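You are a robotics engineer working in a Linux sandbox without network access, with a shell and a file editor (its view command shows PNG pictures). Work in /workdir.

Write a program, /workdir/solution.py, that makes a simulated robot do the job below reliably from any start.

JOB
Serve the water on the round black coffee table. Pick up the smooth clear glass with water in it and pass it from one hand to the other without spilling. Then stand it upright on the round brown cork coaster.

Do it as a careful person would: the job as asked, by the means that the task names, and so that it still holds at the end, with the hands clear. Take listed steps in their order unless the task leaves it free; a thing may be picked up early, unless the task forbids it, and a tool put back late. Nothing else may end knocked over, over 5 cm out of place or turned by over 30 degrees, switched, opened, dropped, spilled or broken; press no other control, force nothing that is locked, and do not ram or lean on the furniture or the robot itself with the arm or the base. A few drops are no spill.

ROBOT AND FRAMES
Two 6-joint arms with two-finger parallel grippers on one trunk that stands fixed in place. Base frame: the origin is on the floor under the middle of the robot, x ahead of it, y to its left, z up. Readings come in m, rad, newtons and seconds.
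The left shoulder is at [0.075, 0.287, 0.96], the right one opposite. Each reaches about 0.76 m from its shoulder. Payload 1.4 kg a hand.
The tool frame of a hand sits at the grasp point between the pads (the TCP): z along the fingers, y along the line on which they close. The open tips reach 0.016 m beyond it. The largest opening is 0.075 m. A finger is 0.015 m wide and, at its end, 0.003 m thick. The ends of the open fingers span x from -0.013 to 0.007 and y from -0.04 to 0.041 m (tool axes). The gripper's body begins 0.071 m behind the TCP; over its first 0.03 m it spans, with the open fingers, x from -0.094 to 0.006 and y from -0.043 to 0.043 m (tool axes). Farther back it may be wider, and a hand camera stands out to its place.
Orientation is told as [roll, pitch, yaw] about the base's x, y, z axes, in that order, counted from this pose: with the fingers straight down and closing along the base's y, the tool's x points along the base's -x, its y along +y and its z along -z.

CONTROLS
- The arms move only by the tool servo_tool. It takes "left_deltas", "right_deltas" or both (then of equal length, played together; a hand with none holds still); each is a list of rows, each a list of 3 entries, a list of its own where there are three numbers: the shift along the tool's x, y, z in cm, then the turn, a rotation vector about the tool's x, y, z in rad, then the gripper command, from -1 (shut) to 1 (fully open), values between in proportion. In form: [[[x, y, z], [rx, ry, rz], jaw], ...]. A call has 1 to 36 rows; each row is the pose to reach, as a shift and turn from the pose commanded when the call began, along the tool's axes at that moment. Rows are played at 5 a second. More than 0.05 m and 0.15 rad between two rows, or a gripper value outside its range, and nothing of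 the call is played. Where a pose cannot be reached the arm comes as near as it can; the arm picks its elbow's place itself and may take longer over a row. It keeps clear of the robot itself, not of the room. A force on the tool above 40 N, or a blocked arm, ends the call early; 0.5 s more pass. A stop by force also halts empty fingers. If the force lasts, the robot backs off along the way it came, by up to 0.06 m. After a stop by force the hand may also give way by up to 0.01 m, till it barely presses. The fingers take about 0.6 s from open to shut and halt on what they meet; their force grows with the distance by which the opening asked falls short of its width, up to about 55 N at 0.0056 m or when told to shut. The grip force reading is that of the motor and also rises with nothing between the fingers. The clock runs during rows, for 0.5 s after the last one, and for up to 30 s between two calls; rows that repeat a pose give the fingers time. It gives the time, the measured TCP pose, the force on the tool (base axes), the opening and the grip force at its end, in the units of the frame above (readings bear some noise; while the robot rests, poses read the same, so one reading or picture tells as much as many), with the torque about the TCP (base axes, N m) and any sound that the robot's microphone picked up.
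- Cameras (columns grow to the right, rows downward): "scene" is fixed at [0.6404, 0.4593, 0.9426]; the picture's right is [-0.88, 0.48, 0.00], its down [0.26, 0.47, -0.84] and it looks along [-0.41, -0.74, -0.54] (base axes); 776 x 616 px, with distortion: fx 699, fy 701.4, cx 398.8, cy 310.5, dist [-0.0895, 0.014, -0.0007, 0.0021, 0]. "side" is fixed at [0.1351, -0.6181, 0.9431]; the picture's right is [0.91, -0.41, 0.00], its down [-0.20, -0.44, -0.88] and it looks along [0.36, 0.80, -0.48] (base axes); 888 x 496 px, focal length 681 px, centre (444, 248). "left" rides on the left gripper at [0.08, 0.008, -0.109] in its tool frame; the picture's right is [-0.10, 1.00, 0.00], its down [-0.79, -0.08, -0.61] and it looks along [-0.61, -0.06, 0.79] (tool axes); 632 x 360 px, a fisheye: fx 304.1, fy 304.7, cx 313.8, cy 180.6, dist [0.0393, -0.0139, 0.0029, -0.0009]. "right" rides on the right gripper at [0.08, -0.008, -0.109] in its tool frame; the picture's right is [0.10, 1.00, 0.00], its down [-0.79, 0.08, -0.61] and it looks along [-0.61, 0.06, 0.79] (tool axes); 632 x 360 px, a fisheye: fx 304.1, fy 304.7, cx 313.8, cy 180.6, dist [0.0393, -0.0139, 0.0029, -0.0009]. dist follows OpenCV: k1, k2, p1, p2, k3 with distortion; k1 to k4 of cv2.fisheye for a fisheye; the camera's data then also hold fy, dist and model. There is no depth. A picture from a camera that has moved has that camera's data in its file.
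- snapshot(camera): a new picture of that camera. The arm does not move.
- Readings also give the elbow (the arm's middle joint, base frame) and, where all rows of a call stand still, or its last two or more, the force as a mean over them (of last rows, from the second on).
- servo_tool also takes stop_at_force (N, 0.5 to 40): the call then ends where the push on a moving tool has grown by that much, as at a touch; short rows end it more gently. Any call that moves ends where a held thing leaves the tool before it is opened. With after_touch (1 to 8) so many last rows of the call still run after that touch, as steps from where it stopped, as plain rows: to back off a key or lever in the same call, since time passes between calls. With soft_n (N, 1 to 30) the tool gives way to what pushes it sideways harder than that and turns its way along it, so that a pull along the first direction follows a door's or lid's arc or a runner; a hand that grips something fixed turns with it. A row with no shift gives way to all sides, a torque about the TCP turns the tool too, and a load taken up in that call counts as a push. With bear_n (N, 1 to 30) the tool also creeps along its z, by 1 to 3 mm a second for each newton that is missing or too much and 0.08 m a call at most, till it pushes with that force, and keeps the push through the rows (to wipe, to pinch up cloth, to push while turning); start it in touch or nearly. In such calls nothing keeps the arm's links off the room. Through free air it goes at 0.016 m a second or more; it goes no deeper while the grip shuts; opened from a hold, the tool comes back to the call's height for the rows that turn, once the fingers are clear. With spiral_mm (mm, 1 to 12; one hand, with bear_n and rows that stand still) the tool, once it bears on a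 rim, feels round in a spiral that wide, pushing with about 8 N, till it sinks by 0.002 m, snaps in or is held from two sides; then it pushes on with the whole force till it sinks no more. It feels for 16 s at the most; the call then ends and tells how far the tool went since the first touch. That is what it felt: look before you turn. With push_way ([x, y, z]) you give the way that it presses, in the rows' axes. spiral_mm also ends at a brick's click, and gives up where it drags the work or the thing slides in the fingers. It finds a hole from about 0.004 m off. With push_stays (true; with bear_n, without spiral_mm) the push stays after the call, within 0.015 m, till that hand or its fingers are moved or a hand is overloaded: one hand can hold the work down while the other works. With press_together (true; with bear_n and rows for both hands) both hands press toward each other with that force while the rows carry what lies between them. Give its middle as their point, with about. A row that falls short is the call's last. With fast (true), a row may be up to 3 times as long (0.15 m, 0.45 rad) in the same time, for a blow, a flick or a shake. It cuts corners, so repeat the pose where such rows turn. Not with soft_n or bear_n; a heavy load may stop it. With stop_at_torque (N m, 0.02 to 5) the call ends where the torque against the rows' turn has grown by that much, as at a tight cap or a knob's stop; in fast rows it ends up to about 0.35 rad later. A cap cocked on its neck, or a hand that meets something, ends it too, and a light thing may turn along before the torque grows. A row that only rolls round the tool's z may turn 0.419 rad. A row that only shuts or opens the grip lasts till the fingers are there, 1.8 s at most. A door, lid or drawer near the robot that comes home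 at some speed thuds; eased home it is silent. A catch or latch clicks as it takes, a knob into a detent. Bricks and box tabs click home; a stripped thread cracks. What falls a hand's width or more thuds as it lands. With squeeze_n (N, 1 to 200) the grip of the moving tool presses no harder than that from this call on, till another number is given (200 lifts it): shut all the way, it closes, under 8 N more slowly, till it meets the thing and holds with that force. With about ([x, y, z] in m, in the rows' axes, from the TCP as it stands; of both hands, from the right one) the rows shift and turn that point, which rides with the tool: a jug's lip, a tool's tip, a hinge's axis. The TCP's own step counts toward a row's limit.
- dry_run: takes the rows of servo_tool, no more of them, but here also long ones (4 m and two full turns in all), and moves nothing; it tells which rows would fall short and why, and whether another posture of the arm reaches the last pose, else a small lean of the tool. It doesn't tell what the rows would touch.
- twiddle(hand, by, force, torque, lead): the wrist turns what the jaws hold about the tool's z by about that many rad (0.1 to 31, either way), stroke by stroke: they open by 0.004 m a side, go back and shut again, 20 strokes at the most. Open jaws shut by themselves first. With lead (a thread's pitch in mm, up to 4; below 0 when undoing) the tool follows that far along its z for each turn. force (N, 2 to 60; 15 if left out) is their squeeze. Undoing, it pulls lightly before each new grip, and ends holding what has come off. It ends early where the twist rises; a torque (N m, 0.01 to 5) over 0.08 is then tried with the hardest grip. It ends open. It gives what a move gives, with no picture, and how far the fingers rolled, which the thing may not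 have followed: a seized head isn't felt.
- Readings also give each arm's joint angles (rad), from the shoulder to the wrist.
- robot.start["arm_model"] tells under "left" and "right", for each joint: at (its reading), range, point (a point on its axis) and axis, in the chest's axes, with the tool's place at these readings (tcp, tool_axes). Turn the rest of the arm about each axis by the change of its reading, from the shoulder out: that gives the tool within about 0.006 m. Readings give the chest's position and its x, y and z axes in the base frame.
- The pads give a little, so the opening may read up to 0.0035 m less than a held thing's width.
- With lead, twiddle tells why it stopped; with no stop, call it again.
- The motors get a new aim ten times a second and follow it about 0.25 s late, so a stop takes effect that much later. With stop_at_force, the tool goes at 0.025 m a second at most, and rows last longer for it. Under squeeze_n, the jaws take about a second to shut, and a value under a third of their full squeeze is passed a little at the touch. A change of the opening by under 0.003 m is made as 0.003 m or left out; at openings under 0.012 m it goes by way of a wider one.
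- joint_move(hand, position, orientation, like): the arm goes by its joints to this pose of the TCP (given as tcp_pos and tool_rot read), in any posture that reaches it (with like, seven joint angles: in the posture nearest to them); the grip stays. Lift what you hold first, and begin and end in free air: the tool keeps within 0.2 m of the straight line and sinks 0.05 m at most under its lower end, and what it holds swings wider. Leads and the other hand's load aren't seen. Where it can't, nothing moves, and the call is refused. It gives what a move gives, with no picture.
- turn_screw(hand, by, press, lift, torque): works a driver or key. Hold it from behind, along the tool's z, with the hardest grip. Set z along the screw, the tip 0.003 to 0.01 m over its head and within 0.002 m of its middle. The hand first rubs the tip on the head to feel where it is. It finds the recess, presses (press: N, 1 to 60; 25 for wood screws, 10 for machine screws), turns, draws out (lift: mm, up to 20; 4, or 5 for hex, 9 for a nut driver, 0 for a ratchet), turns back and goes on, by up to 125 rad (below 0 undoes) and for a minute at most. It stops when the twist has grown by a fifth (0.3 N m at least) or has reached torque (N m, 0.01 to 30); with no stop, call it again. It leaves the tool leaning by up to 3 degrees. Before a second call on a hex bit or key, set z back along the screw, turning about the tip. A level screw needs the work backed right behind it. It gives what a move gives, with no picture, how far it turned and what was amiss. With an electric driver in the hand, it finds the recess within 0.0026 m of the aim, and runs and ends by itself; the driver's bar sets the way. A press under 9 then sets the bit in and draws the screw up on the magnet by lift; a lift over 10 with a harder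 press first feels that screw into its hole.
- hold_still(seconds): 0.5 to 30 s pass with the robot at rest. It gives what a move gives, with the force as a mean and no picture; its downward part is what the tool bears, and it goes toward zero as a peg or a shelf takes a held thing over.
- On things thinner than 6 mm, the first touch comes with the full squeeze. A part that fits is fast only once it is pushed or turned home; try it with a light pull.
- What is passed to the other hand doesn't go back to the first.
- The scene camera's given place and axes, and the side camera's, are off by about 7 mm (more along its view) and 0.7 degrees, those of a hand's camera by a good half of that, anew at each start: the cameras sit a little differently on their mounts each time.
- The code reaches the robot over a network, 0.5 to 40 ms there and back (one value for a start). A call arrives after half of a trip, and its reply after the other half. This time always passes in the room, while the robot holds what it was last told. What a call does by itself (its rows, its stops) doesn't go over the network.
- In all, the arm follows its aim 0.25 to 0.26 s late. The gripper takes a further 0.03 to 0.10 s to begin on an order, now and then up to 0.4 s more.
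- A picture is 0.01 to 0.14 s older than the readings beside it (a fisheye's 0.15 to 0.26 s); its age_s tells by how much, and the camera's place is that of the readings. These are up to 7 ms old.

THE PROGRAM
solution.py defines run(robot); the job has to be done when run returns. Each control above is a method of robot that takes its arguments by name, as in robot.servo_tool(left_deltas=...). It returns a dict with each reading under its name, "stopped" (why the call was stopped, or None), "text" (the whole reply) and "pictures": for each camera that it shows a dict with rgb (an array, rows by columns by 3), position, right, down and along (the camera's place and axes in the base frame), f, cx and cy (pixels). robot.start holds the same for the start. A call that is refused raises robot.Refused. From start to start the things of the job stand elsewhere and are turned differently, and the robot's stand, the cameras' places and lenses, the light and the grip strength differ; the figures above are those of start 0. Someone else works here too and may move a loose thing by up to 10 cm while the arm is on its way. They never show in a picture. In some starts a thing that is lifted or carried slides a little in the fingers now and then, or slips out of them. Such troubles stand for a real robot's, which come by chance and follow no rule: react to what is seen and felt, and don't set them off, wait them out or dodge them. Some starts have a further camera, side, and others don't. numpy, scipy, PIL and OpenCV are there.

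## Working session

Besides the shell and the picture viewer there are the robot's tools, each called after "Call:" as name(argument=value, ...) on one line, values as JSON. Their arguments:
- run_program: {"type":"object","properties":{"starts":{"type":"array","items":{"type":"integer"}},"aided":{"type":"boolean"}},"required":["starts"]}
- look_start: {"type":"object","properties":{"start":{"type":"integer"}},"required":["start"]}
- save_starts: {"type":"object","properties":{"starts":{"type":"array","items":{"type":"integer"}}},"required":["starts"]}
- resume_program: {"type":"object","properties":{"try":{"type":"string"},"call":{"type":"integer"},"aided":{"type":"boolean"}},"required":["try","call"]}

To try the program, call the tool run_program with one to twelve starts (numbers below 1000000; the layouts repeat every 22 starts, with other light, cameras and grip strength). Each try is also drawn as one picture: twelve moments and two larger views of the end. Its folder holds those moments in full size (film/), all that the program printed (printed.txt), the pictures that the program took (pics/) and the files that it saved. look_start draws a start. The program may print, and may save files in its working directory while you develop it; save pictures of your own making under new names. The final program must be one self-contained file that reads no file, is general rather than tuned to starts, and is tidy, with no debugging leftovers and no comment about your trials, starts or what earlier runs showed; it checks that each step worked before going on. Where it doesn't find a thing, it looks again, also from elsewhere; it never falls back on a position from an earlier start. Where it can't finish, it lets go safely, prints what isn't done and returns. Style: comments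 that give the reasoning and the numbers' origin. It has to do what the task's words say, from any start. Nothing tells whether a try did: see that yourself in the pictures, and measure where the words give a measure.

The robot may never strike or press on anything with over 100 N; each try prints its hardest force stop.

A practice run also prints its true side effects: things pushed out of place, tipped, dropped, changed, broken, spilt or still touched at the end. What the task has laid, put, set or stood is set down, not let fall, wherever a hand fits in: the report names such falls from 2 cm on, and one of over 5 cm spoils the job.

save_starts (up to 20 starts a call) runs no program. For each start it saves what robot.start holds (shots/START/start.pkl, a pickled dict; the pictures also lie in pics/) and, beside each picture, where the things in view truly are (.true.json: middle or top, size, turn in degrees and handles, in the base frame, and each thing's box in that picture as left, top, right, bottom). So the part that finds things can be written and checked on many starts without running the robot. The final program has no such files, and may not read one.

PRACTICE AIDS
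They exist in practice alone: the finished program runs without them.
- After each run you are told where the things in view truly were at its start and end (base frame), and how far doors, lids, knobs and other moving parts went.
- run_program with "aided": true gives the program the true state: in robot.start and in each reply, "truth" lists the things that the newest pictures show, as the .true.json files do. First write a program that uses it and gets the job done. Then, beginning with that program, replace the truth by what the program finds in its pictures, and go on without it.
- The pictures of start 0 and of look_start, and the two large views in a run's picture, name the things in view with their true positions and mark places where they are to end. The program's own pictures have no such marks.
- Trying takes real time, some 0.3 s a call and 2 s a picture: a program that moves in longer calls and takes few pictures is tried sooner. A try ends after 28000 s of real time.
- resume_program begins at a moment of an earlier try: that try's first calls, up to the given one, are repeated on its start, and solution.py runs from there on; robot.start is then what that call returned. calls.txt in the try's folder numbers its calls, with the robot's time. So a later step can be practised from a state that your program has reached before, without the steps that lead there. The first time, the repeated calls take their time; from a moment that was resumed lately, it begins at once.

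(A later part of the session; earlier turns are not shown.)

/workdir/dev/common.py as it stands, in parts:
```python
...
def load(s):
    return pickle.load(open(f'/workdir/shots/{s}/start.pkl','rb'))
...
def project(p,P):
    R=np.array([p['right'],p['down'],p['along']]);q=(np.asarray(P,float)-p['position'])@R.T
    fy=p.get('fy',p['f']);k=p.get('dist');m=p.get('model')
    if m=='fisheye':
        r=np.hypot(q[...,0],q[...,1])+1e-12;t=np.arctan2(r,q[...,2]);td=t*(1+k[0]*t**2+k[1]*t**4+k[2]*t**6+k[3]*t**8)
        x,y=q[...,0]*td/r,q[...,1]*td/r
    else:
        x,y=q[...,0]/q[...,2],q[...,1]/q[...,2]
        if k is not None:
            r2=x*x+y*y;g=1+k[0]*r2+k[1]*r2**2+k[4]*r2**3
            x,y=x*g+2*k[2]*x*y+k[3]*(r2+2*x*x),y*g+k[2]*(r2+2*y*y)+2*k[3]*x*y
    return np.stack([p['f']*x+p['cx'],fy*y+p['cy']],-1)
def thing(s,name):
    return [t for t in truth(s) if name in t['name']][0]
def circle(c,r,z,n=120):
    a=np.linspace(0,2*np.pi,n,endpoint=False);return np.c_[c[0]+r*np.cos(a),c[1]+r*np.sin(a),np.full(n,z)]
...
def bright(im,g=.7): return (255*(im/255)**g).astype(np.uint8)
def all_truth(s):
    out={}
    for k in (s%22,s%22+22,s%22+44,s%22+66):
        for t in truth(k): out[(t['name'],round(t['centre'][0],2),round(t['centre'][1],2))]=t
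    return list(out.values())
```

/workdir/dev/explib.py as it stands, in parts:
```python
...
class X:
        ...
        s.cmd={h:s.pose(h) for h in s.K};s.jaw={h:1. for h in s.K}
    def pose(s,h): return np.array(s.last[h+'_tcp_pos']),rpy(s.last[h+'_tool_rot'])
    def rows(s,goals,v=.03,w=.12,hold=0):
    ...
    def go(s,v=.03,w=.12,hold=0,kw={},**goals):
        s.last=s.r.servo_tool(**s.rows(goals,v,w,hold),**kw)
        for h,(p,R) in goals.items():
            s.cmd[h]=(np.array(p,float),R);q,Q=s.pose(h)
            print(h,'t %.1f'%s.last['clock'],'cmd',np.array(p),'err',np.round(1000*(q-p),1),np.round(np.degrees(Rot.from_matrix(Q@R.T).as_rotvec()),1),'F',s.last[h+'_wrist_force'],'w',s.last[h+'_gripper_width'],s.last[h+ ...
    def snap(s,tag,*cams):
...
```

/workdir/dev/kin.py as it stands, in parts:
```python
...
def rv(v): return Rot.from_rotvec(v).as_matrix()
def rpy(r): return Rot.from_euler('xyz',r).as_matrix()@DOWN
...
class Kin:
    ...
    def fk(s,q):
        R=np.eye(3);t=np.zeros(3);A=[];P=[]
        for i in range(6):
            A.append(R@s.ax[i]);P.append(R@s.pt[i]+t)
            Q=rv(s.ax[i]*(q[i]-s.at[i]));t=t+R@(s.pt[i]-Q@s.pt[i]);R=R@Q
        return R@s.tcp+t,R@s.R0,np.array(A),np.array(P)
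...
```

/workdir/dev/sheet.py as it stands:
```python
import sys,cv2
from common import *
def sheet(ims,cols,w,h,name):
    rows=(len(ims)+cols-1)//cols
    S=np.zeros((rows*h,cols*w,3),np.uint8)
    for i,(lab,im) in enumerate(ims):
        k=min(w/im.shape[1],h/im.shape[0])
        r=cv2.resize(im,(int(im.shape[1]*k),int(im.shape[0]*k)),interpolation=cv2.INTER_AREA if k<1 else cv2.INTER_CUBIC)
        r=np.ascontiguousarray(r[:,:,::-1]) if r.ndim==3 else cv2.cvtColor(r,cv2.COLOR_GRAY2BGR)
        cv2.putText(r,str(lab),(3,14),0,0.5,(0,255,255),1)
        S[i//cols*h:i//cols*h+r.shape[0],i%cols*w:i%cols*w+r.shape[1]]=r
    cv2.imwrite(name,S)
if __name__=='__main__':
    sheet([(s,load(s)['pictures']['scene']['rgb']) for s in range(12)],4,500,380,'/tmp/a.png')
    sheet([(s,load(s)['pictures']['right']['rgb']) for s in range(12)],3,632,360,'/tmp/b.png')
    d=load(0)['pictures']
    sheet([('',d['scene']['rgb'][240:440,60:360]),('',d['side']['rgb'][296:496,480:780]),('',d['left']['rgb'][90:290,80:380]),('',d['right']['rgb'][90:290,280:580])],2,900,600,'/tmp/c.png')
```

View /tmp/a.png

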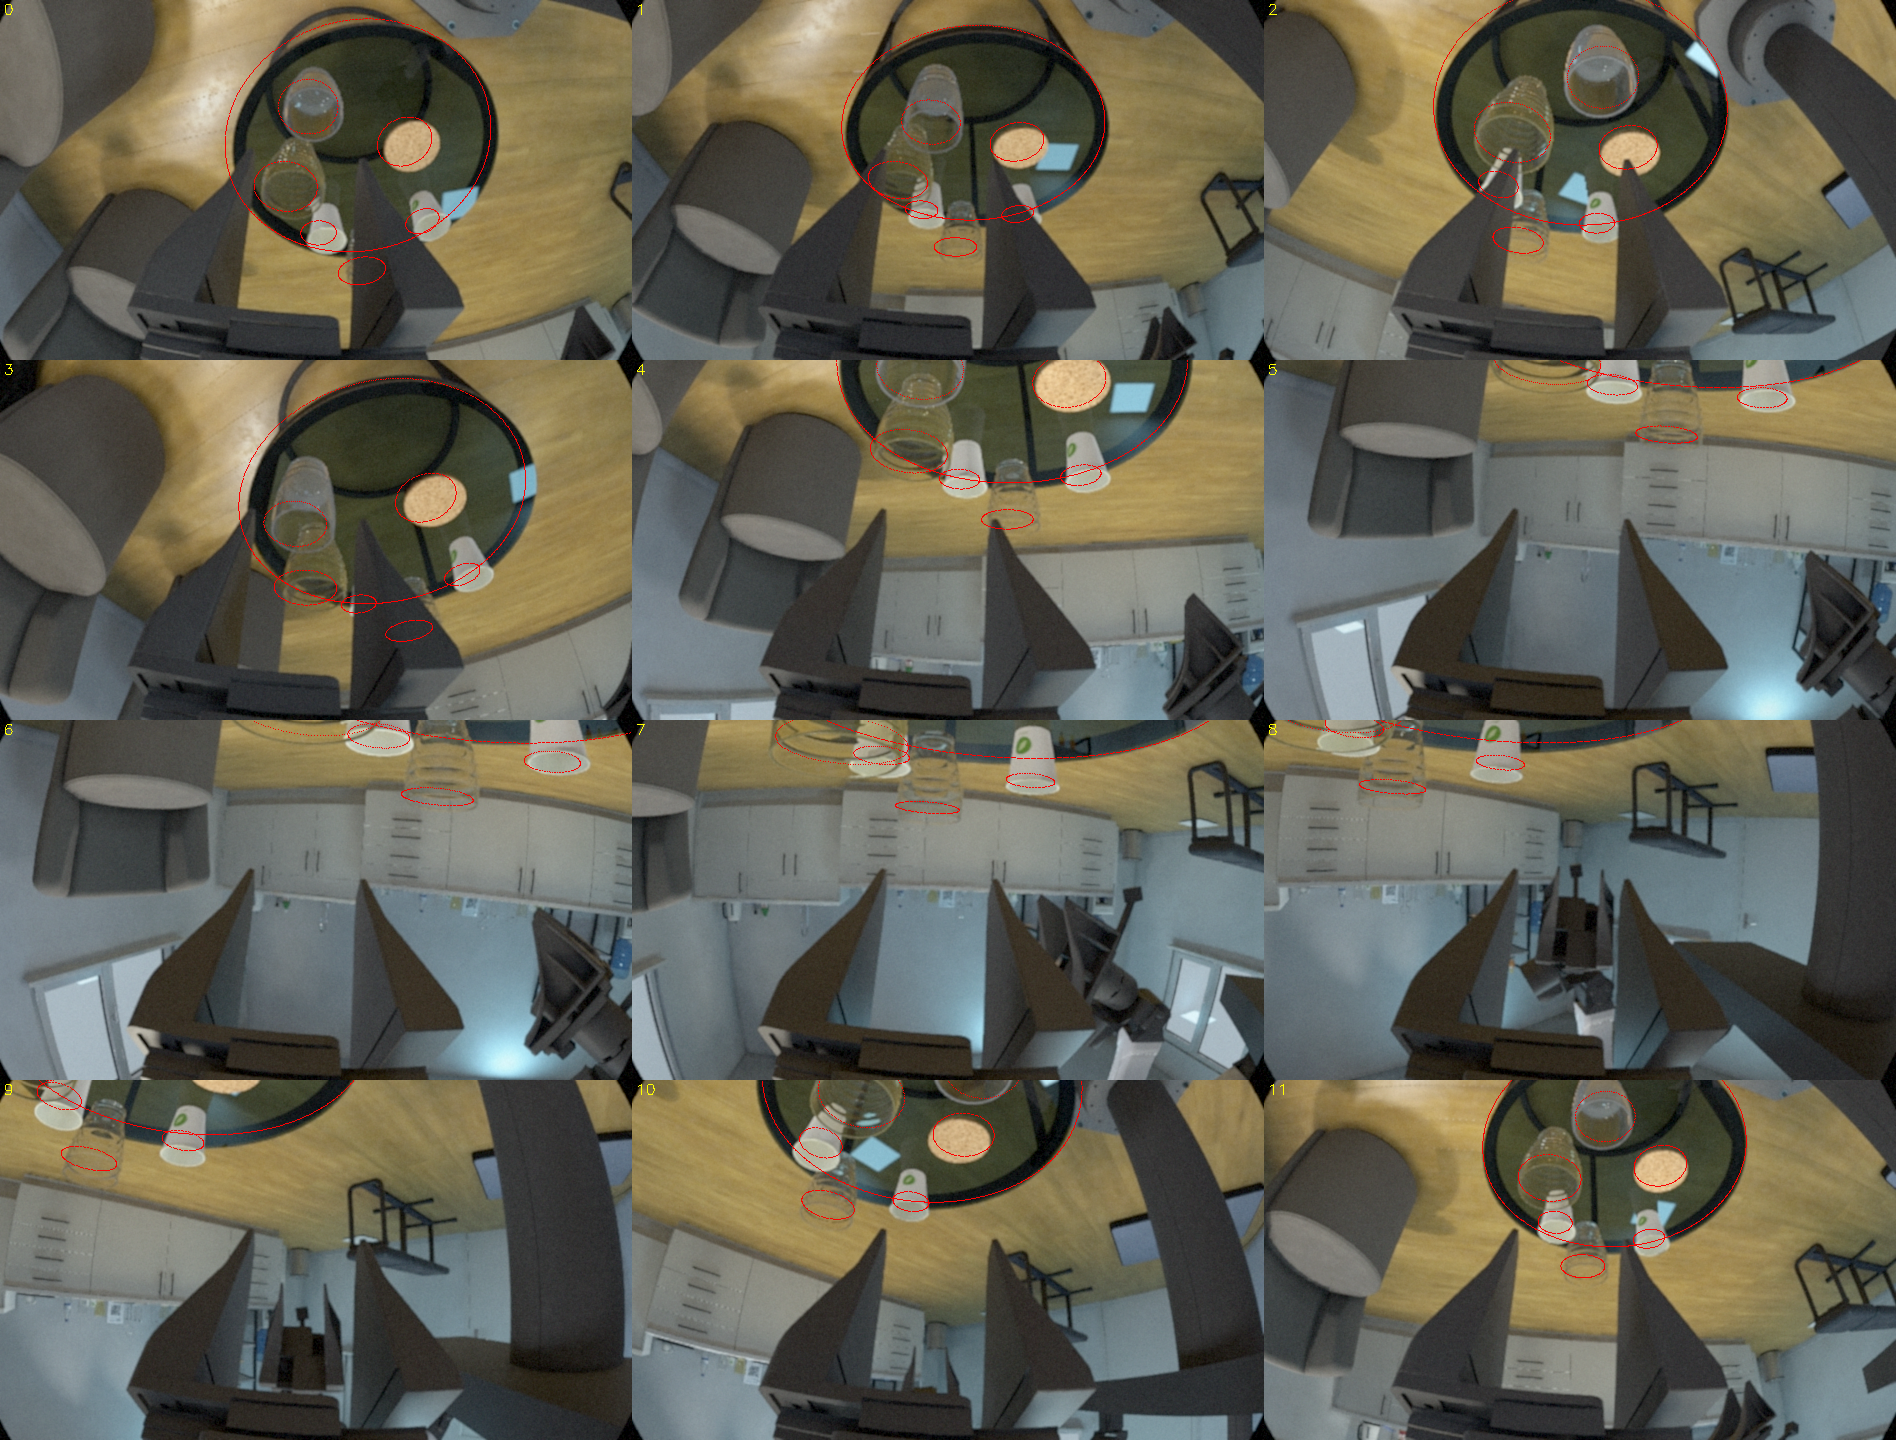

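```bash
cd /workdir/dev; cat > sfm.py <<'EOF'
"""offline: true poses of the hand pictures of a run, from room features + true table/coaster outlines"""
import sys
from common import *;from kin import *
import scipy.sparse as sp, scipy.sparse.linalg as spl
from scipy.sparse.csgraph import connected_components
def rays(p,uv):
    K=np.array([[p['f'],0,p['cx']],[0,p.get('fy',p['f']),p['cy']],[0,0,1.]]);uv=np.asarray(uv,float).reshape(-1,1,2)
    if p.get('model')=='fisheye': xy=cv2.fisheye.undistortPoints(uv,K,np.array(p['dist']))
    else: xy=cv2.undistortPoints(uv,K,p.get('dist'))
    v=np.c_[xy[:,0],np.ones(len(xy))];return v/np.linalg.norm(v,axis=1)[:,None]
def axes(p):
    return Rot.from_matrix(np.array([p['right'],p['down'],p['along']]).T).as_matrix()
def posed(p,c,R): return dict(p,position=c,right=R[:,0],down=R[:,1],along=R[:,2])
def table_of(s):
    T=all_truth(s);t=[t for t in T if 'table' in t['name']]
    if t: return np.array(t[0]['centre'])
    a=[t for t in T if 'amber' in t['name']][0]
    return np.array(a['centre'])-rv([0,0,np.radians(a['yaw']-45)])@[.0447,-.1307,0]
def edges(p,P,c,inner,reach):
    uv=project(p,P);t=np.roll(uv,-1,0)-np.roll(uv,1,0);n=np.c_[t[:,1],-t[:,0]];n/=np.linalg.norm(n,axis=1)[:,None]
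    o=project(p,P+.01*(P-c))-uv;n*=np.sign((o*n).sum(1))[:,None]
    s=np.arange(-reach-2,reach+2.01,.25);q=(uv[:,None]+s[:,None]*n[:,None]).astype(np.float32)
    h,w=p['rgb'].shape[:2];ok=((q>0)&(q<[w-1,h-1])).all((1,2))
    im=cv2.remap(p['rgb'].astype(np.float32),q[...,0],q[...,1],cv2.INTER_LINEAR);r=(im[...,0]/255)**1.0*255
    g=(r[:,8:]-r[:,:-8])*(-1 if inner else 1);g=g[:,4:-4];k=g.argmax(1);i=np.arange(len(k))
    hi=im[i,k+(0 if inner else 16)];lo=im[i,k+(16 if inner else 0)]
    ok&=(g.max(1)>35)&(hi[:,0]>hi[:,2]*1.35)&(lo[:,0]<.45*hi[:,0])
    return P[ok],(uv+s[k+8][:,None]*n)[ok],n[ok]
def solve(pics,s,coaster=None,mask=None):
    sift=cv2.SIFT_create(2500,contrastThreshold=.012);F=[]
    for p in pics:
        g=cv2.cvtColor(bright(p['rgb']),cv2.COLOR_RGB2GRAY);m=np.full(g.shape,255,np.uint8)
        if p.get('model')=='fisheye': cv2.fillPoly(m,[np.array([(235,140),(395,140),(530,300),(530,360),(100,360),(100,300)])],0)
        k,d=sift.detectAndCompute(cv2.GaussianBlur(g,(0,0),.7),m);uv=np.array([a.pt for a in k])-.25;F.append((uv,d,rays(p,uv)@axes(p).T))
    off=np.cumsum([0]+[len(f[0]) for f in F]);E=[];bf=cv2.BFMatcher()
    for i in range(len(pics)):
        for j in range(i):
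            if pics[i]['along']@pics[j]['along']<0.2: continue
            m=np.array([(a.queryIdx,a.trainIdx) for a,b in bf.knnMatch(F[i][1],F[j][1],2) if a.distance<.72*b.distance]).reshape(-1,2)
            a,b=F[i][2][m[:,0].astype(int)],F[j][2][m[:,1].astype(int)];t=pics[j]['position']-pics[i]['position']
            best=np.min([np.linalg.norm((lambda v:v/np.linalg.norm(v,axis=1)[:,None])(a-t*w)-b,axis=1) for w in np.arange(0.1,5,.05)],0) if len(m) else np.zeros(0)
            E+=[(off[i]+u,off[j]+v) for u,v in m[best<.07]]
    E=np.array(E);n,lab=connected_components(sp.coo_matrix((np.ones(len(E)),E.T),(off[-1],)*2),directed=False)
    cam=np.repeat(np.arange(len(pics)),np.diff(off));UV=np.concatenate([f[0] for f in F]);RY=np.concatenate([f[2] for f in F])
    C=np.array([p['position'] for p in pics],float);R=np.array([axes(p) for p in pics]);C0,R0=C.copy(),R.copy()
    obs=[];X=[]
    for l in np.where(np.bincount(lab)>=3)[0]:
        k=np.where(lab==l)[0]
        if len(set(cam[k]))<len(k): continue
        D=1/np.arange(.1,5,.05);Q=C[cam[k[0]]]+D[:,None]*RY[k[0]];v=Q[:,None]-C[cam[k]];v/=np.linalg.norm(v,axis=2)[...,None]
        obs+=[(a,len(X)) for a in k];X.append(Q[np.linalg.norm(v-RY[k],axis=2).sum(1).argmin()])
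    obs=np.array(obs);X=np.array(X);oc=cam[obs[:,0]];N=len(pics)
    for it in range(36):
        rows=[];cols=[];vals=[];res=[];r0=0;sc=max(.6,8*.8**it);er=[];ee=[]
        for i,p in enumerate(pics):
            q=posed(p,C[i],R[i]);k=obs[oc==i]
            def jac(P):
                u=project(q,P);JP=np.stack([(project(q,P+1e-5*e)-u)/1e-5 for e in np.eye(3)],-1)
                return u,JP,np.concatenate([-JP,np.cross(JP,(P-C[i])[:,None])],-1)
            u,JP,JC=jac(X[k[:,1]]);e=UV[k[:,0]]-u;w=1/(1+(e**2).sum(1)/sc**2/4)/sc;er+=list(np.linalg.norm(e,axis=1))
            J=np.concatenate([JC,JP],-1)*w[:,None,None];c=np.c_[np.tile(6*i+np.arange(6),(len(k),1)),6*N+3*k[:,1:]+np.arange(3)]
            rows.append(np.repeat(r0+np.arange(2*len(k)),9));cols.append(np.repeat(c,2,0).ravel());vals.append(J.ravel());res.append((e*w[:,None]).ravel());r0+=2*len(k)
            if it>=6:
              for cen,rr,z,inner,m in ((table_of(s),.2525,.425,0,200),(thing(s%22,'coaster')['centre'] if coaster is None else coaster,.05,.431,1,50)):
                P=circle(cen,rr,z,m);cen=np.array([cen[0],cen[1],z]);near=((C[i]-P)*(P-cen)).sum(1)>0
                if inner: P[near,2]-=.003
                P,t,nn=edges(q,P,cen,inner,16 if it<14 else 6 if it<20 else 3)
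                if not inner: kk=((C[i]-P)*(P-cen)).sum(1)<0;P,t,nn=P[kk],t[kk],nn[kk]
                if not len(P): continue
                u,JP,JC=jac(P);e=((t-u)*nn).sum(1);s2=max(.6,10*.8**(it-6));w=1/(1+e**2/s2**2/4)/s2;ee+=list(abs(e))
                rows.append(np.repeat(r0+np.arange(len(P)),6));cols.append(np.tile(6*i+np.arange(6),len(P)));vals.append(((JC*nn[...,None]).sum(1)*w[:,None]).ravel());res.append(e*w);r0+=len(P)
            w=np.r_[[1/.015]*3,[1/.05]*3];rows.append(r0+np.arange(6));cols.append(6*i+np.arange(6));vals.append(w);res.append(w*np.r_[C0[i]-C[i],Rot.from_matrix(R0[i]@R[i].T).as_rotvec()]);r0+=6
        J=sp.csr_matrix((np.concatenate(vals),(np.concatenate(rows),np.concatenate(cols))),(r0,6*N+3*len(X)))
        H=(J.T@J+sp.diags(np.r_[np.zeros(6*N),np.repeat(10/np.linalg.norm(X-C.mean(0),axis=1)**2,3)])).tocsc();lu=spl.splu(H);d=lu.solve(J.T@np.concatenate(res))
        X+=d[6*N:].reshape(-1,3);d=d[:6*N].reshape(-1,6);C+=d[:,:3];R=Rot.from_rotvec(d[:,3:]).as_matrix()@R
    S=lu.solve(np.eye(H.shape[0],6*N))[:6*N];cov=[S[6*i:6*i+6,6*i:6*i+6] for i in range(N)]
    print('tracks',len(X),'median px',np.median(er),'edge',np.median(ee))
    return C,R,cov
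if __name__=='__main__':
    np.set_printoptions(precision=1,suppress=True,linewidth=170)
    for run in sys.argv[1:]:
        L=pickle.load(open(f'../runs/{run}/log.pkl','rb'));V=[(t,c,p,d) for t,d in L for c,p in d['pictures'].items() if c in('left','right')]
        C,R,cov=solve([v[2] for v in V],int(run.split('start')[1]));out=[]
        for (t,c,p,d),a,b,s in zip(V,C,R,cov):
            out.append(dict(tag=t,cam=c,C=a,R=b,cov=s,C0=p['position'],R0=axes(p),q=np.array(d[c+'_joint angles'])[[0,1,3,4,5,6]],tcp=np.array(d[c+'_tcp_pos']),rot=rpy(d[c+'_tool_rot'])))
        pickle.dump(out,open(f'../runs/{run}/sfm.pkl','wb'))
EOF
export OMP_NUM_THREADS=1 OPENBLAS_NUM_THREADS=1; (python3 sfm.py 005_start0 005_start3 005_start4 &  python3 sfm.py 005_start10 005_start14 005_start17; wait); python3 -c "
from common import *;from kin import *
np.set_printoptions(formatter={'float':'{:5.1f}'.format},linewidth=170)
for r in (0,3):
  o=pickle.load(open(f'../runs/005_start{r}/sfm.pkl','rb'))
  for c in ('right','left')[:2-(r>0)]:
    for v in o:
      if v['cam']==c:
        D=v['R']@v['R0'].T
        print(r,c[0],'%5s'%v['tag'],1000*(v['C']-v['C0']),np.degrees(Rot.from_matrix(D).as_rotvec()),'tcp',1000*(v['C']+D@(v['tcp']-v['C0'])-v['tcp']),'sd %.1f %.2f'%(1000*np.trace(v['cov'][:3,:3])**.5,57*np.trace(v['cov'][3:,3:])**.5))
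"
```

```text
tracks 666 median px 0.2760788085701056 edge 0.2499999999999964
tracks 705 median px 0.27050797447273167 edge 0.24999999999999278
tracks 625 median px 0.2923600057342923 edge 0.24999999999999659
tracks 661 median px 0.3545283146607429 edge 0.24999999999999387
tracks 833 median px 0.3114972299612188 edge 0.2499999999999944
tracks 698 median px 0.29174464101976305 edge 0.24999999999999573
0 r start [  0.3   5.9  -3.4] [ -1.5   0.6  -1.8] tcp [ -0.6   0.5  -4.3] sd 1.0 0.14
0 r     0 [ -3.0   2.7  -1.4] [ -1.6   0.3  -1.7] tcp [ -2.3  -2.2  -2.9] sd 1.1 0.13
0 r     1 [ -4.5   2.3  -3.2] [ -0.9   0.8  -1.7] tcp [ -3.6  -1.3  -5.3] sd 1.2 0.13
0 r     2 [ -5.6  -1.5  -1.4] [ -1.2   0.7  -1.8] tcp [ -3.8  -4.3  -3.7] sd 1.2 0.15
0 r     3 [ -1.0   3.8  -4.1] [ -1.3   0.4  -1.9] tcp [ -1.0  -1.5  -5.2] sd 1.0 0.13
0 r     4 [ -1.4   5.5  -3.9] [ -0.5   0.9  -2.0] tcp [ -0.1   1.2  -6.1] sd 0.8 0.12
0 r     5 [  0.4   6.4  -5.0] [  0.5   1.4  -1.8] tcp [  2.5   2.5  -7.4] sd 2.0 0.14
0 r     6 [  1.0   6.0  -3.8] [  0.6   1.6  -1.8] tcp [  3.4   2.1  -6.5] sd 2.4 0.15
0 r     7 [ -4.7   4.7  -6.0] [  0.2   2.3  -1.7] tcp [ -0.9   2.5  -8.6] sd 2.1 0.15
0 r     8 [ -5.0  -5.2  -2.0] [ -1.2   2.3  -0.7] tcp [ -2.8  -4.8  -4.6] sd 2.8 0.17
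0 r     9 [ -6.9  -5.7  -1.5] [ -1.4   1.7  -1.5] tcp [ -4.1  -6.1  -4.6] sd 1.4 0.13
0 r    10 [ -4.6  -2.3  -2.1] [ -1.1   1.4  -1.2] tcp [ -3.5  -3.3  -4.4] sd 1.3 0.15
0 r    11 [ -5.0   2.3  -2.0] [ -0.8   1.1  -1.6] tcp [ -4.0  -0.6  -4.5] sd 1.2 0.13
0 r    12 [ -0.3   4.0  -4.0] [ -0.5   0.8  -2.1] tcp [  0.7  -0.7  -6.0] sd 0.8 0.12
0 r    13 [ -3.5   4.4  -1.3] [ -1.5   0.2  -1.4] tcp [ -2.9  -0.1  -2.7] sd 1.1 0.13
0 l start [-14.4  -6.7  -0.9] [  0.4  -4.3   3.4] tcp [ -6.1  -0.9   5.4] sd 0.8 0.13
0 l     0 [-14.1  -3.2   3.8] [  1.0  -3.9   3.2] tcp [ -4.2   2.5   7.9] sd 0.8 0.11
0 l     1 [-13.9   1.2   4.9] [  0.2  -3.1   3.7] tcp [ -4.8   6.7   9.1] sd 0.9 0.11
0 l     2 [-11.4   2.2   9.1] [  0.7  -2.8   3.4] tcp [ -1.3   5.2   9.7] sd 0.9 0.12
0 l     3 [-13.4  -4.1   1.6] [  0.0  -3.9   3.7] tcp [ -5.7   2.4   8.2] sd 0.8 0.12
0 l     4 [-15.0  -3.6   2.8] [ -1.8  -2.7   3.8] tcp [ -9.3   2.9  10.1] sd 1.1 0.12
0 l     5 [-15.7  -1.8  -2.6] [ -3.3  -1.9   3.2] tcp [-12.7   5.7   4.9] sd 3.5 0.16
0 l     6 [-13.3 -14.7  -1.6] [ -3.2  -1.7   3.4] tcp [-10.3  -6.4   5.2] sd 5.5 0.22
0 l     7 [ -6.0   5.2  12.3] [ -1.6   0.2   3.0] tcp [  0.0   9.6  15.2] sd 4.3 0.22
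0 l     8 [ 24.4  11.2  -9.3] [  0.3   1.1   1.5] tcp [ 28.0  11.0 -10.0] sd 2.6 0.22
0 l     9 [ -7.1   9.2   5.6] [  0.5  -0.4   3.3] tcp [  0.8   9.2   4.4] sd 2.0 0.14
0 l    10 [ -7.1   7.5   7.8] [  1.0  -1.1   2.9] tcp [  0.2   8.4   5.5] sd 1.1 0.15
0 l    11 [-13.4   2.4   6.8] [  0.3  -2.3   3.7] tcp [ -4.6   7.5   9.2] sd 1.0 0.12
0 l    12 [-14.2  -3.9   2.8] [ -1.5  -2.9   3.9] tcp [ -8.3   2.9  10.1] sd 0.7 0.11
0 l    13 [-13.9  -3.0   4.2] [  0.9  -3.8   3.2] tcp [ -4.3   2.6   8.3] sd 0.9 0.11
3 r start [  4.2  -4.3   4.8] [ -0.8   0.6   2.5] tcp [  2.6  -2.2   3.7] sd 0.7 0.08
3 r     0 [  5.5  -3.2   5.2] [ -0.8   0.7   2.4] tcp [  2.2  -2.0   3.8] sd 0.8 0.09
3 r     1 [  4.3  -3.1   5.0] [ -1.2   0.5   2.5] tcp [  0.4  -1.9   2.8] sd 0.9 0.09
3 r     2 [  4.9  -1.5   7.0] [ -1.3   0.6   2.3] tcp [  0.0  -2.6   4.6] sd 0.9 0.09
3 r     3 [  2.8  -5.3   3.9] [ -1.4   0.4   2.4] tcp [  1.1  -3.7   2.6] sd 0.8 0.09
3 r     4 [  1.5  -4.7   4.4] [ -2.3   0.2   1.9] tcp [ -0.7  -2.7   1.5] sd 0.7 0.08
3 r     5 [  1.0  -4.4   1.1] [ -2.7   0.1   1.2] tcp [ -0.3  -1.6  -2.1] sd 1.7 0.10
3 r     6 [  0.6  -2.6   0.6] [ -2.6   0.1   1.0] tcp [ -0.5   0.2  -2.6] sd 1.8 0.11
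3 r     7 [  1.6  -1.9   0.8] [ -2.0  -0.6   1.0] tcp [ -0.5  -0.2  -2.4] sd 1.9 0.11
3 r     8 [  3.6  -2.4   2.6] [ -1.2  -1.0   1.5] tcp [ -0.2  -2.4  -0.5] sd 1.9 0.12
3 r     9 [  3.9  -5.5   4.0] [ -1.3  -1.0   1.9] tcp [ -0.1  -6.3   0.8] sd 1.5 0.09
3 r    10 [  5.0  -1.0   5.6] [ -1.1  -0.0   2.5] tcp [ -0.4  -2.5   3.2] sd 1.0 0.10
3 r    11 [  3.2  -1.4   6.4] [ -1.3   0.6   2.5] tcp [ -1.7  -0.4   3.7] sd 0.9 0.09
3 r    12 [  2.6  -6.3   4.1] [ -2.0   0.3   2.0] tcp [  0.6  -4.3   1.7] sd 0.6 0.08
3 r    13 [  5.5  -1.9   6.4] [ -0.9   0.7   2.8] tcp [  1.8  -0.5   4.9] sd 0.8 0.09
```

```bash
cd /workdir/dev; cat > fit_err.py <<'EOF'
from common import *;from kin import *
np.set_printoptions(formatter={'float':'{:5.2f}'.format},linewidth=170)
d=load(0)
for r in (0,3,4,10,14,17):
  o=pickle.load(open(f'../runs/005_start{r}/sfm.pkl','rb'))
  for c in ('right','left'):
    K=Kin(d,c);V=[v for v in o if v['cam']==c and np.trace(v['cov'][:3,:3])**.5<.0022]
    Y=[];J=[]
    for v in V:
        t,R,A,P=K.fk(v['q']);Y.append(np.r_[1000*(v['C']-v['C0']),np.degrees(Rot.from_matrix(v['R']@v['R0'].T).as_rotvec())])
        k=np.pi/180*1000
        J.append(np.c_[np.r_[np.cross(A,v['C0']-P).T*k,A.T],np.r_[R,0*R],np.r_[np.cross(R.T,v['C0']-t).T*k,R]])
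    Y=np.array(Y);J=np.array(J);W=np.array([1,1,1,5,5,5.])
    for name,pr in (('joint+cam',[.1]*6+[.3]*3+[4]*3),('tool',[100]*6+[.1]*6),('all',[.5]*6+[.2]*6)):
        A=np.r_[(J*W[:,None]).reshape(-1,12),np.diag(pr)];x=np.linalg.lstsq(A,np.r_[(Y*W).ravel(),np.zeros(12)],rcond=None)[0]
        print(r,c[0],'%-9s'%name,len(V),x[:6],x[6:9],x[9:],'rms',np.sqrt(((Y-J@x)**2).mean(0)))
EOF
python3 fit_err.py
```

```text
0 r joint+cam 13 [ 0.05  0.53 -0.83  0.98  1.34  1.69] [ 1.53  2.58  3.12] [ 0.04 -0.06 -0.01] rms [ 0.78  1.42  0.89  0.12  0.18  0.16]
0 r tool      13 [-0.00  0.00 -0.00  0.00  0.01  0.00] [ 3.96  1.28  3.81] [ 0.72  1.03  1.79] rms [ 1.40  1.88  1.38  0.39  0.57  0.29]
0 r all       13 [ 0.05  0.52 -0.83  0.98  1.34  0.59] [ 1.53  3.43  3.17] [ 0.04 -0.06  1.08] rms [ 0.78  1.42  0.89  0.11  0.19  0.16]
0 l joint+cam 11 [ 0.96 -1.99  2.78 -3.32  2.58  4.18] [ 6.94  2.33 -5.64] [-0.00 -0.55 -0.01] rms [ 0.93  0.50  1.39  0.11  0.08  0.13]
0 l tool      11 [ 0.01 -0.02 -0.02 -0.02  0.02  0.00] [ 4.25  0.23 -9.48] [-2.26 -2.02 -3.02] rms [ 2.40  1.90  4.27  1.61  1.03  0.34]
0 l all       11 [ 0.97 -1.91  2.68 -3.22  2.59  0.62] [ 6.82 -0.36 -5.93] [-0.02 -0.65 -3.58] rms [ 0.90  0.50  1.38  0.09  0.10  0.13]
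3 r joint+cam 15 [ 0.15  0.41 -0.91  1.46  1.01 -2.46] [-1.70  1.84 -3.04] [-0.45  0.05 -0.01] rms [ 0.79  1.50  0.55  0.08  0.11  0.12]
3 r tool      15 [ 0.00  0.01  0.00  0.01  0.01 -0.00] [ 0.46 -1.19 -2.65] [ 0.01  1.12 -2.39] rms [ 1.16  1.63  1.73  0.37  0.56  0.21]
3 r all       15 [ 0.14  0.41 -0.90  1.44  1.06 -0.30] [-1.75  0.39 -3.05] [-0.51  0.05 -2.17] rms [ 0.78  1.50  0.55  0.08  0.12  0.12]
3 l joint+cam 15 [-0.07  0.24 -0.31  0.65  0.18 -1.33] [-0.91  3.86 -1.53] [ 0.28 -0.05 -0.02] rms [ 0.56  1.09  0.51  0.10  0.13  0.16]
3 l tool      15 [-0.00  0.01  0.01  0.01  0.00 -0.00] [ 0.86  5.13 -1.28] [ 0.30  0.42  1.12] rms [ 1.01  1.16  0.80  0.26  0.22  0.11]
3 l all       15 [-0.07  0.24 -0.30  0.64  0.20 -0.64] [-0.96  4.34 -1.54] [ 0.31 -0.07  0.67] rms [ 0.56  1.09  0.52  0.10  0.13  0.16]
4 r joint+cam 14 [-0.25  1.16 -2.69  4.30 -0.29  1.24] [ 2.21 -2.34 -7.72] [-0.56 -0.38  0.01] rms [ 1.68  4.45  1.50  0.13  0.22  0.16]
4 r tool      14 [ 0.00  0.02  0.01  0.03 -0.00  0.00] [ 5.85 -1.10 -7.01] [-1.74  1.43  2.09] rms [ 3.02  4.47  4.13  1.17  0.76  0.52]
4 r all       14 [-0.24  1.17 -2.68  4.27 -0.20  0.04] [ 2.01 -1.24 -7.81] [-0.65 -0.44  1.21] rms [ 1.66  4.44  1.50  0.12  0.23  0.16]
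4 l joint+cam 13 [ 0.46 -0.19  0.32 -0.41  1.34 -1.85] [ 5.86 -0.15 -7.07] [-0.00  0.09  0.00] rms [ 0.40  0.87  0.71  0.10  0.08  0.18]
4 l tool      13 [ 0.00 -0.00 -0.00 -0.00  0.01 -0.00] [ 5.79  1.85 -7.22] [-1.01  0.16  2.28] rms [ 0.81  1.15  1.41  0.48  0.45  0.18]
4 l all       13 [ 0.47 -0.17  0.31 -0.43  1.33 -0.36] [ 5.97  1.01 -7.17] [-0.01  0.11  1.49] rms [ 0.41  0.86  0.71  0.10  0.08  0.18]
10 r joint+cam 12 [ 0.59 -1.69  2.56 -2.97  1.90  0.98] [ 5.07  6.63 -0.59] [-0.19 -0.07 -0.03] rms [ 0.88  0.71  1.36  0.17  0.08  0.15]
10 r tool      12 [ 0.00 -0.02 -0.01 -0.02  0.02  0.00] [ 3.72  6.07 -3.50] [ 1.60 -1.03  0.04] rms [ 2.22  1.57  3.85  1.27  0.91  0.39]
10 r all       12 [ 0.57 -1.69  2.52 -2.92  1.93  0.86] [ 5.11  6.93 -0.52] [-0.22 -0.10  0.07] rms [ 0.88  0.74  1.34  0.17  0.08  0.15]
10 l joint+cam 14 [ 0.47 -2.34  3.68 -5.33  0.55 -1.61] [-6.44 -1.91  4.16] [-0.01 -0.32  0.01] rms [ 1.35  1.16  1.45  0.08  0.07  0.14]
10 l tool      14 [-0.00 -0.05 -0.03 -0.04  0.01 -0.00] [-13.11 -0.09  0.68] [-1.68 -2.71  3.03] rms [ 3.82  1.31  5.09  1.71  1.23  0.76]
10 l all       14 [ 0.45 -2.33  3.64 -5.25  0.58 -0.13] [-6.63 -0.88  4.21] [ 0.00 -0.39  1.52] rms [ 1.33  1.17  1.43  0.08  0.08  0.14]
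14 r joint+cam 13 [ 0.59  0.20 -0.71  0.57  1.99 -1.42] [-0.51  1.53 -4.22] [-0.12 -0.39 -0.01] rms [ 0.47  1.08  0.59  0.10  0.12  0.15]
14 r tool      13 [ 0.01 -0.01 -0.01 -0.00  0.02 -0.00] [-1.05 -1.59 -4.02] [ 1.13  0.33 -1.91] rms [ 1.37  1.77  1.98  0.66  0.85  0.37]
14 r all       13 [ 0.58  0.22 -0.73  0.61  2.02 -0.13] [-0.68  0.63 -4.30] [-0.15 -0.45 -1.30] rms [ 0.49  1.07  0.59  0.09  0.12  0.15]
14 l joint+cam 12 [-1.66  1.73 -1.86  3.26 -2.49 -0.43] [ 2.03  5.46 -6.13] [ 0.25  0.02 -0.02] rms [ 1.30  1.82  1.24  0.14  0.22  0.22]
14 l tool      12 [-0.02  0.04  0.03  0.03 -0.02 -0.00] [10.37  6.29 -3.17] [ 2.60  1.50 -1.52] rms [ 4.33  3.07  3.31  1.80  1.06  0.56]
14 l all       12 [-1.64  1.74 -1.83  3.21 -2.46 -0.62] [ 2.03  5.31 -6.24] [ 0.29  0.02 -0.23] rms [ 1.31  1.81  1.24  0.15  0.22  0.22]
17 r joint+cam 13 [-0.68 -0.09  0.24  0.19 -0.27 -1.74] [ 7.33 -3.52 -7.69] [-0.34 -0.10  0.01] rms [ 0.65  1.52  1.06  0.10  0.11  0.16]
17 r tool      13 [-0.01  0.01  0.01  0.00 -0.00 -0.00] [ 9.91 -6.80 -8.91] [-0.41  0.03 -1.09] rms [ 1.89  2.01  1.37  0.28  0.16  0.21]
17 r all       13 [-0.67 -0.08  0.23  0.18 -0.23 -0.69] [ 7.34 -4.26 -7.79] [-0.39 -0.11 -1.03] rms [ 0.65  1.51  1.06  0.10  0.11  0.16]
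17 l joint+cam 12 [-0.72  1.11 -1.06  2.19  0.26  2.74] [-4.63  0.92 -4.47] [ 0.40 -0.26 -0.01] rms [ 1.23  2.06  0.69  0.15  0.18  0.30]
17 l tool      12 [-0.01  0.02  0.02  0.02  0.00  0.00] [ 2.75  1.39 -2.65] [ 0.57  1.50 -3.68] rms [ 3.46  2.93  1.45  0.91  0.70  0.19]
17 l all       12 [-0.72  1.13 -1.06  2.18  0.33  0.48] [-4.87 -0.97 -4.58] [ 0.47 -0.32 -2.26] rms [ 1.22  2.04  0.70  0.15  0.19  0.30]
```

```bash
cd /workdir
cd dev; python3 -c "
from sheet import *
from kin import *
ims=[]
for c,s in (('right',1),('left',13)):
    d=load(s);p=d['pictures'][c];R=rpy(d[c+'_tool_rot']);t=np.array(d[c+'_tcp_pos'])
    print(R.T@(p['position']-t),[R.T@p[k] for k in ('right','down','along')])
    im=cv2.resize(bright(p['rgb'],.6),None,fx=4,fy=4,interpolation=cv2.INTER_CUBIC)
    for y in (-.0375,.0375):
        for P in ([.007,y,.016],[.006,y,0],[.006,y,-.02],[.006,y,-.04],[.006,y,-.06],[-.013,y,0],[-.03,y,-.02],[-.094,y,-.071]):
            u=project(p,t+R@P);cv2.circle(im,tuple(int(v) for v in u*4+1.5),3,(255,0,0),-1)
    ims.append(('',im[480:1400,300:2200]))
sheet(ims,1,1500,730,'/tmp/a.png')
"
```

```text
[ 0.07936536 -0.00862026 -0.10890032] [array([9.89668081e-02, 9.95036165e-01, 4.59289047e-04]), array([-0.78685772,  0.07841269, -0.61217657]), array([-0.60914431,  0.06018608,  0.79071658])]
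[ 0.07924667  0.0071808  -0.11071116] [array([-0.09856354,  0.99514452,  0.00216313]), array([-0.78787152, -0.07666136, -0.61117708]), array([-0.60791293, -0.06204996,  0.79150245])]
```

View /tmp/a.png

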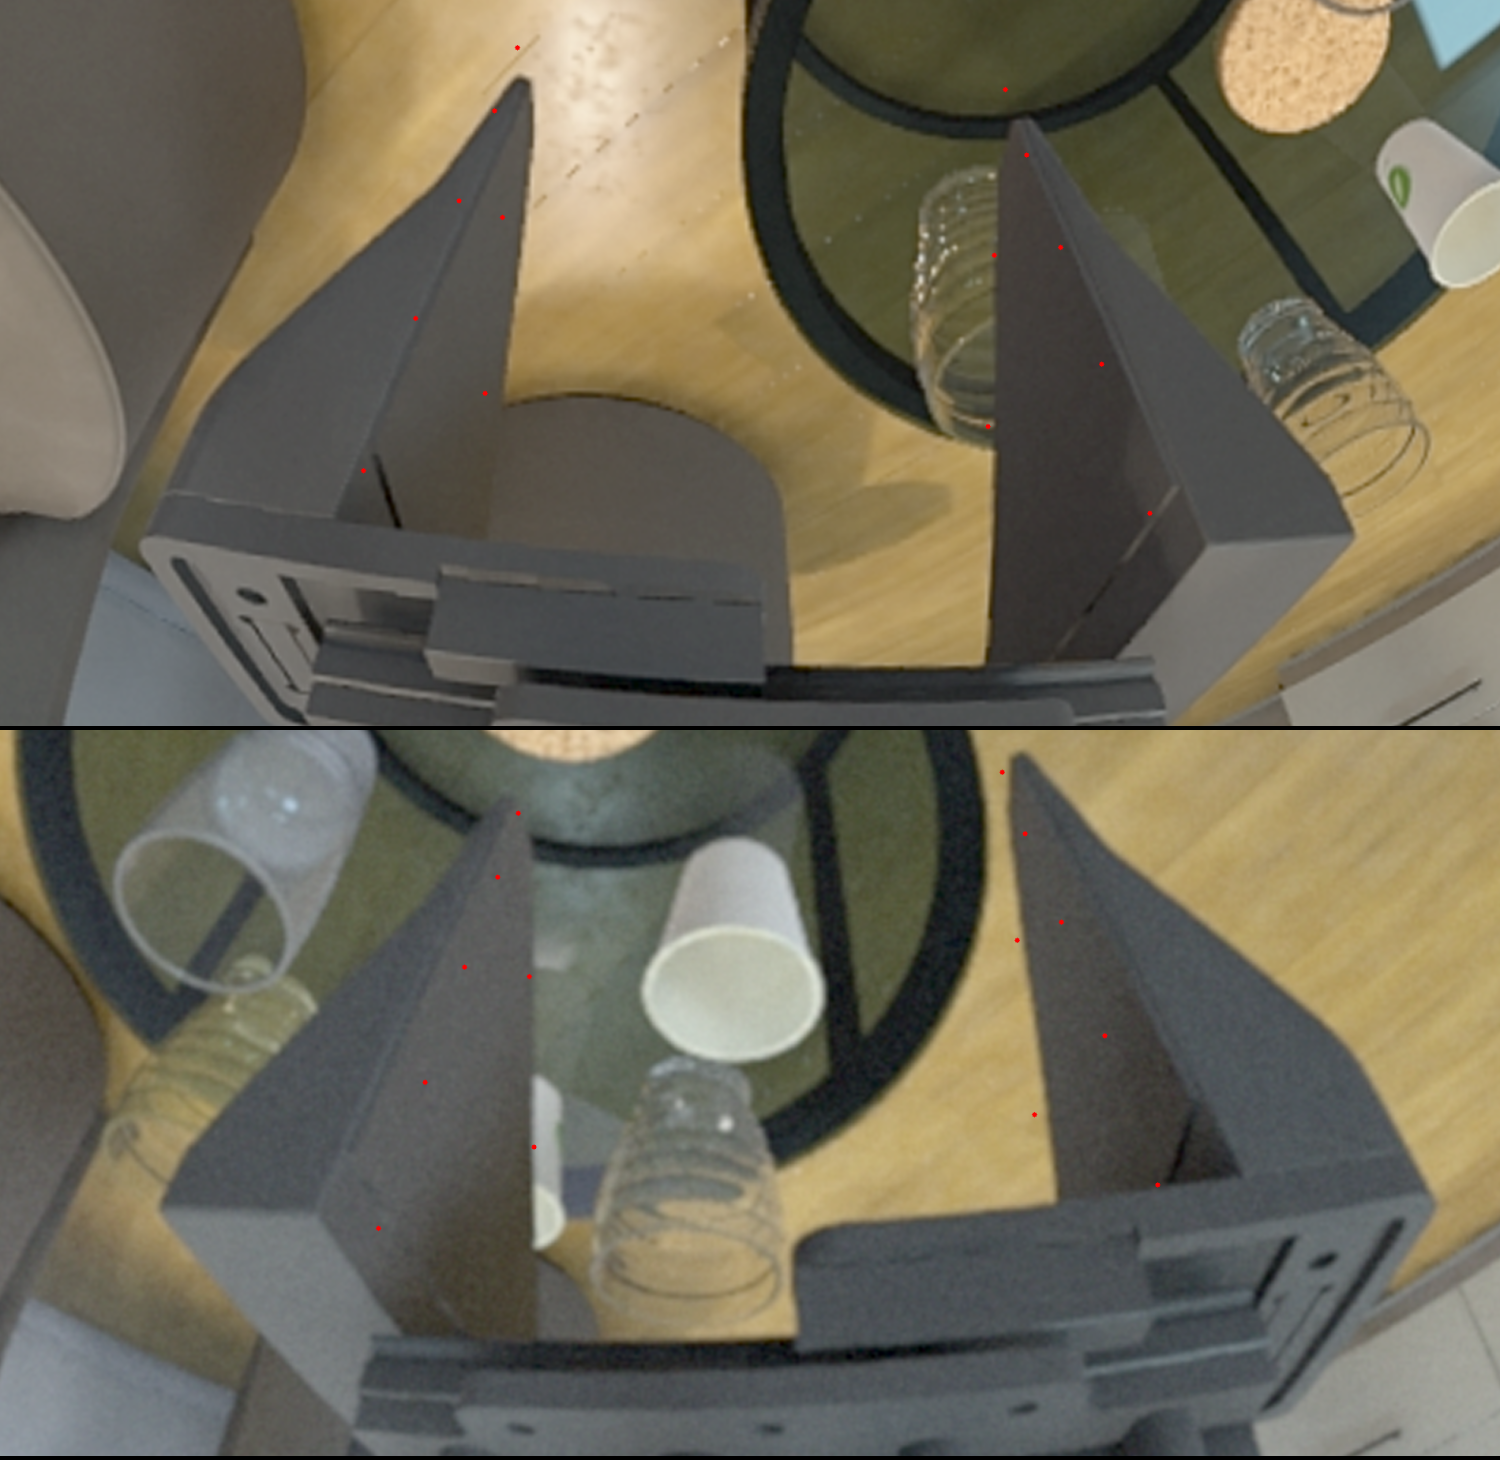

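```bash
cd /workdir/dev; cat > fit_finger.py <<'EOF'
from sfm import *
from scipy.optimize import least_squares
from scipy.ndimage import map_coordinates
np.set_printoptions(formatter={'float':'{:6.2f}'.format},linewidth=170)
sets=[]
for s in range(40):
    d=load(s)
    for c in('right','left'): sets.append((s,c,[(d['pictures'][c],d)],d))
for r in (0,3,4,10,14,17):
    L=pickle.load(open(f'../runs/005_start{r}/log.pkl','rb'))
    for c in('right','left'): sets.append((r,c,[(d['pictures'][c],d) for t,d in L[1:] if c in d['pictures']],L[0][1]))
if 1:
  for s,c,ps,d0 in sets[-4:]:
    K=Kin(d0,c);A=[]
    for p,d in ps:
        R=rpy(d[c+'_tool_rot']);t=np.array(d[c+'_tcp_pos']);t2,R2,_,_=K.fk(np.array(d[c+'_joint angles'])[[0,1,3,4,5,6]])
        A.append(1000*np.r_[R.T@(p['position']-t),t2-t,Rot.from_matrix(R2.T@R).as_rotvec(),Rot.from_matrix(R.T@axes(p)).as_rotvec()])
    print(np.mean(A,0),'\n',np.std(A,0))
def nominal(c,p,m):
    k=1 if c=='left' else -1;al=np.array([-.609,-k*.0609,.791]);al/=np.linalg.norm(al);r=np.array([-k*.0995,.995,0])
    return dict(p,position=np.array([.08,k*.008,-.109])+m,right=r,along=al,down=np.cross(al,r))
V0=np.array([[.006,.019,-.046],[.006,.006,-.013],[.003,.003,.0115],[.003,0,.0115],[-.005,0,.010],[-.035,.001,-.03]])
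SEG=[(0,1,10),(1,2,10),(2,3,3),(4,5,14)]
def pts(V,w,eps=0):
    P=np.concatenate([V[a]+((np.arange(n)+1)/(n+1)+eps)[:,None]*(V[b]-V[a]) for a,b,n in SEG])+[0,w/2,0]
    return np.r_[P,P*[1,-1,1]]
def normals(q,V,w):
    u=project(q,pts(V,w));t=project(q,pts(V,w,.01))-u;n=np.c_[-t[:,1],t[:,0]];n[len(n)//2:]*=-1
    return u,n/np.linalg.norm(n,axis=1)[:,None]
IM=[cv2.GaussianBlur(np.mean([p['rgb'].mean(2) for p,d in ps],0),(0,0),.7) for s,c,ps,_ in sets]
def samp(im,u): return map_coordinates(im,[u[...,1],u[...,0]],order=1)
M=[];V=V0.copy()
grid=np.stack(np.meshgrid(*[np.arange(-.014,.0141,.001)]*3),-1).reshape(-1,3)
for rep in range(3):
  M=[];E=[]
  for (s,c,ps,_),im in zip(sets,IM):
    p,d=ps[0];w=d[c+'_gripper_width'];q=nominal(c,p,np.zeros(3));u,n=normals(q,V,w)
    U=project(q,pts(V,w)-grid[:,None]);sc=np.tanh(np.abs(np.log((samp(im,U+1.5*n)+8)/(samp(im,U-1.5*n)+8)))/.3).mean(1)
    m=grid[sc.argmax()];u,n=normals(nominal(c,p,m),V,w);t=np.arange(-3,3.01,.1);U=u[:,None]+t[:,None]*n[:,None]
    g=samp(im,U+n[:,None])-samp(im,U-n[:,None]);M.append(m);E.append((u+t[g.argmax(1)][:,None]*n,n,(g.max(1)>12)*1.,w,sc.max()))
  def res(x):
    Vv=x[:18].reshape(6,3)/1000;m=x[18:].reshape(-1,3)/1000
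    return np.r_[np.concatenate([((project(nominal(c,ps[0][0],mm),pts(Vv,e[3]))-e[0])*e[1]).sum(1)*e[2] for (s,c,ps,_),e,mm in zip(sets,E,m)])/.3,m.ravel()/.01,(Vv-V0).ravel()/.01]
  r=least_squares(res,np.r_[V.ravel(),np.ravel(M)]*1000,loss='cauchy',f_scale=2,max_nfev=12);V=r.x[:18].reshape(6,3)/1000;M=r.x[18:].reshape(-1,3)
  print(V.ravel()*1000,np.percentile(abs(r.fun),[50,90,97])*.3,M[:80].mean(0),M[:80].std(0),np.percentile([e[4] for e in E],[0,10,50]))
for (s,c,_,_),m in zip(sets[80:],M[80:]): print(s,c,m,M[2*s+(c=='left')])
EOF
python3 fit_finger.py
```

```text
[ 80.40  -6.94 -109.07  -0.06  -0.08  -0.18  -0.20  -0.00   0.34 -534.63 -484.05 1415.19] 
 [  0.32   0.15   0.33   0.28   0.26   0.23   0.91   1.01   0.88   0.71   0.73   0.75]
[ 79.34   7.15 -110.06   0.01  -0.13  -0.10   0.08   0.37  -1.09 -496.63 -546.34 1602.07] 
 [  0.45   0.21   0.40   0.30   0.26   0.31   0.57   1.06   0.65   0.85   0.86   0.36]
[ 79.28  -7.44 -108.40   0.04  -0.07  -0.01   0.70  -1.34  -0.35 -533.39 -482.74 1414.18] 
 [  0.48   0.74   0.34   0.33   0.26   0.29   0.97   0.72   0.75   0.69   0.80   0.53]
[ 80.23   7.24 -111.05  -0.09  -0.03  -0.04   0.57  -0.38   0.08 -497.84 -547.24 1600.87] 
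 [  0.91   0.51   0.29   0.32   0.33   0.25   0.95   1.02   1.10   0.66   0.72   0.52]
[  5.31  21.51 -50.30   5.81   8.24 -19.29   4.93   3.31  10.23   5.58  -0.30   8.37  -8.18   0.74  11.22 -40.17   1.75 -27.82] [  0.10   0.58   1.19] [ -0.04   0.40  -7.53] [  3.74   2.68   4.28] [  0.52   0.61   0.72]
[  6.01  21.07 -50.52   5.56   7.87 -17.86   5.08   3.16  10.46   5.54  -0.32   8.39  -7.78   0.52  10.90 -39.98   1.68 -27.97] [  0.10   0.56   1.21] [ -0.05   0.39  -7.43] [  3.65   2.64   4.15] [  0.62   0.70   0.80]
[  6.22  20.89 -50.57   5.73   7.71 -17.83   5.32   2.99  10.32   5.48  -0.42   8.54  -7.59   0.37  10.74 -39.56   1.51 -28.32] [  0.11   0.59   1.21] [ -0.08   0.40  -7.17] [  3.65   2.62   4.15] [  0.63   0.70   0.80]
0 right [  1.09   3.80   0.42] [  1.22   3.80   0.13]
0 left [  5.01   3.19 -12.33] [  4.93   3.44 -12.02]
3 right [ -1.27   2.50  -8.92] [ -2.38   2.25  -5.74]
3 left [ -0.37   2.59  -7.68] [ -1.05   2.77  -6.32]
4 right [  2.36   1.20 -14.09] [  2.43   1.13 -14.47]
4 left [  5.29   0.07 -12.66] [  5.08   0.10 -12.49]
10 right [  2.32   2.66  -5.25] [  2.60   2.59  -5.87]
10 left [ -8.35  -0.39   0.59] [ -8.47  -0.30   0.75]
14 right [ -0.93   1.08  -9.56] [ -0.80   1.05  -9.66]
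14 left [  6.00   1.98  -8.05] [  5.68   2.10  -7.46]
17 right [  6.11  -5.68 -12.62] [  5.99  -5.63 -12.42]
17 left [ -1.92  -1.81  -8.22] [ -2.32  -1.86  -7.61]
```

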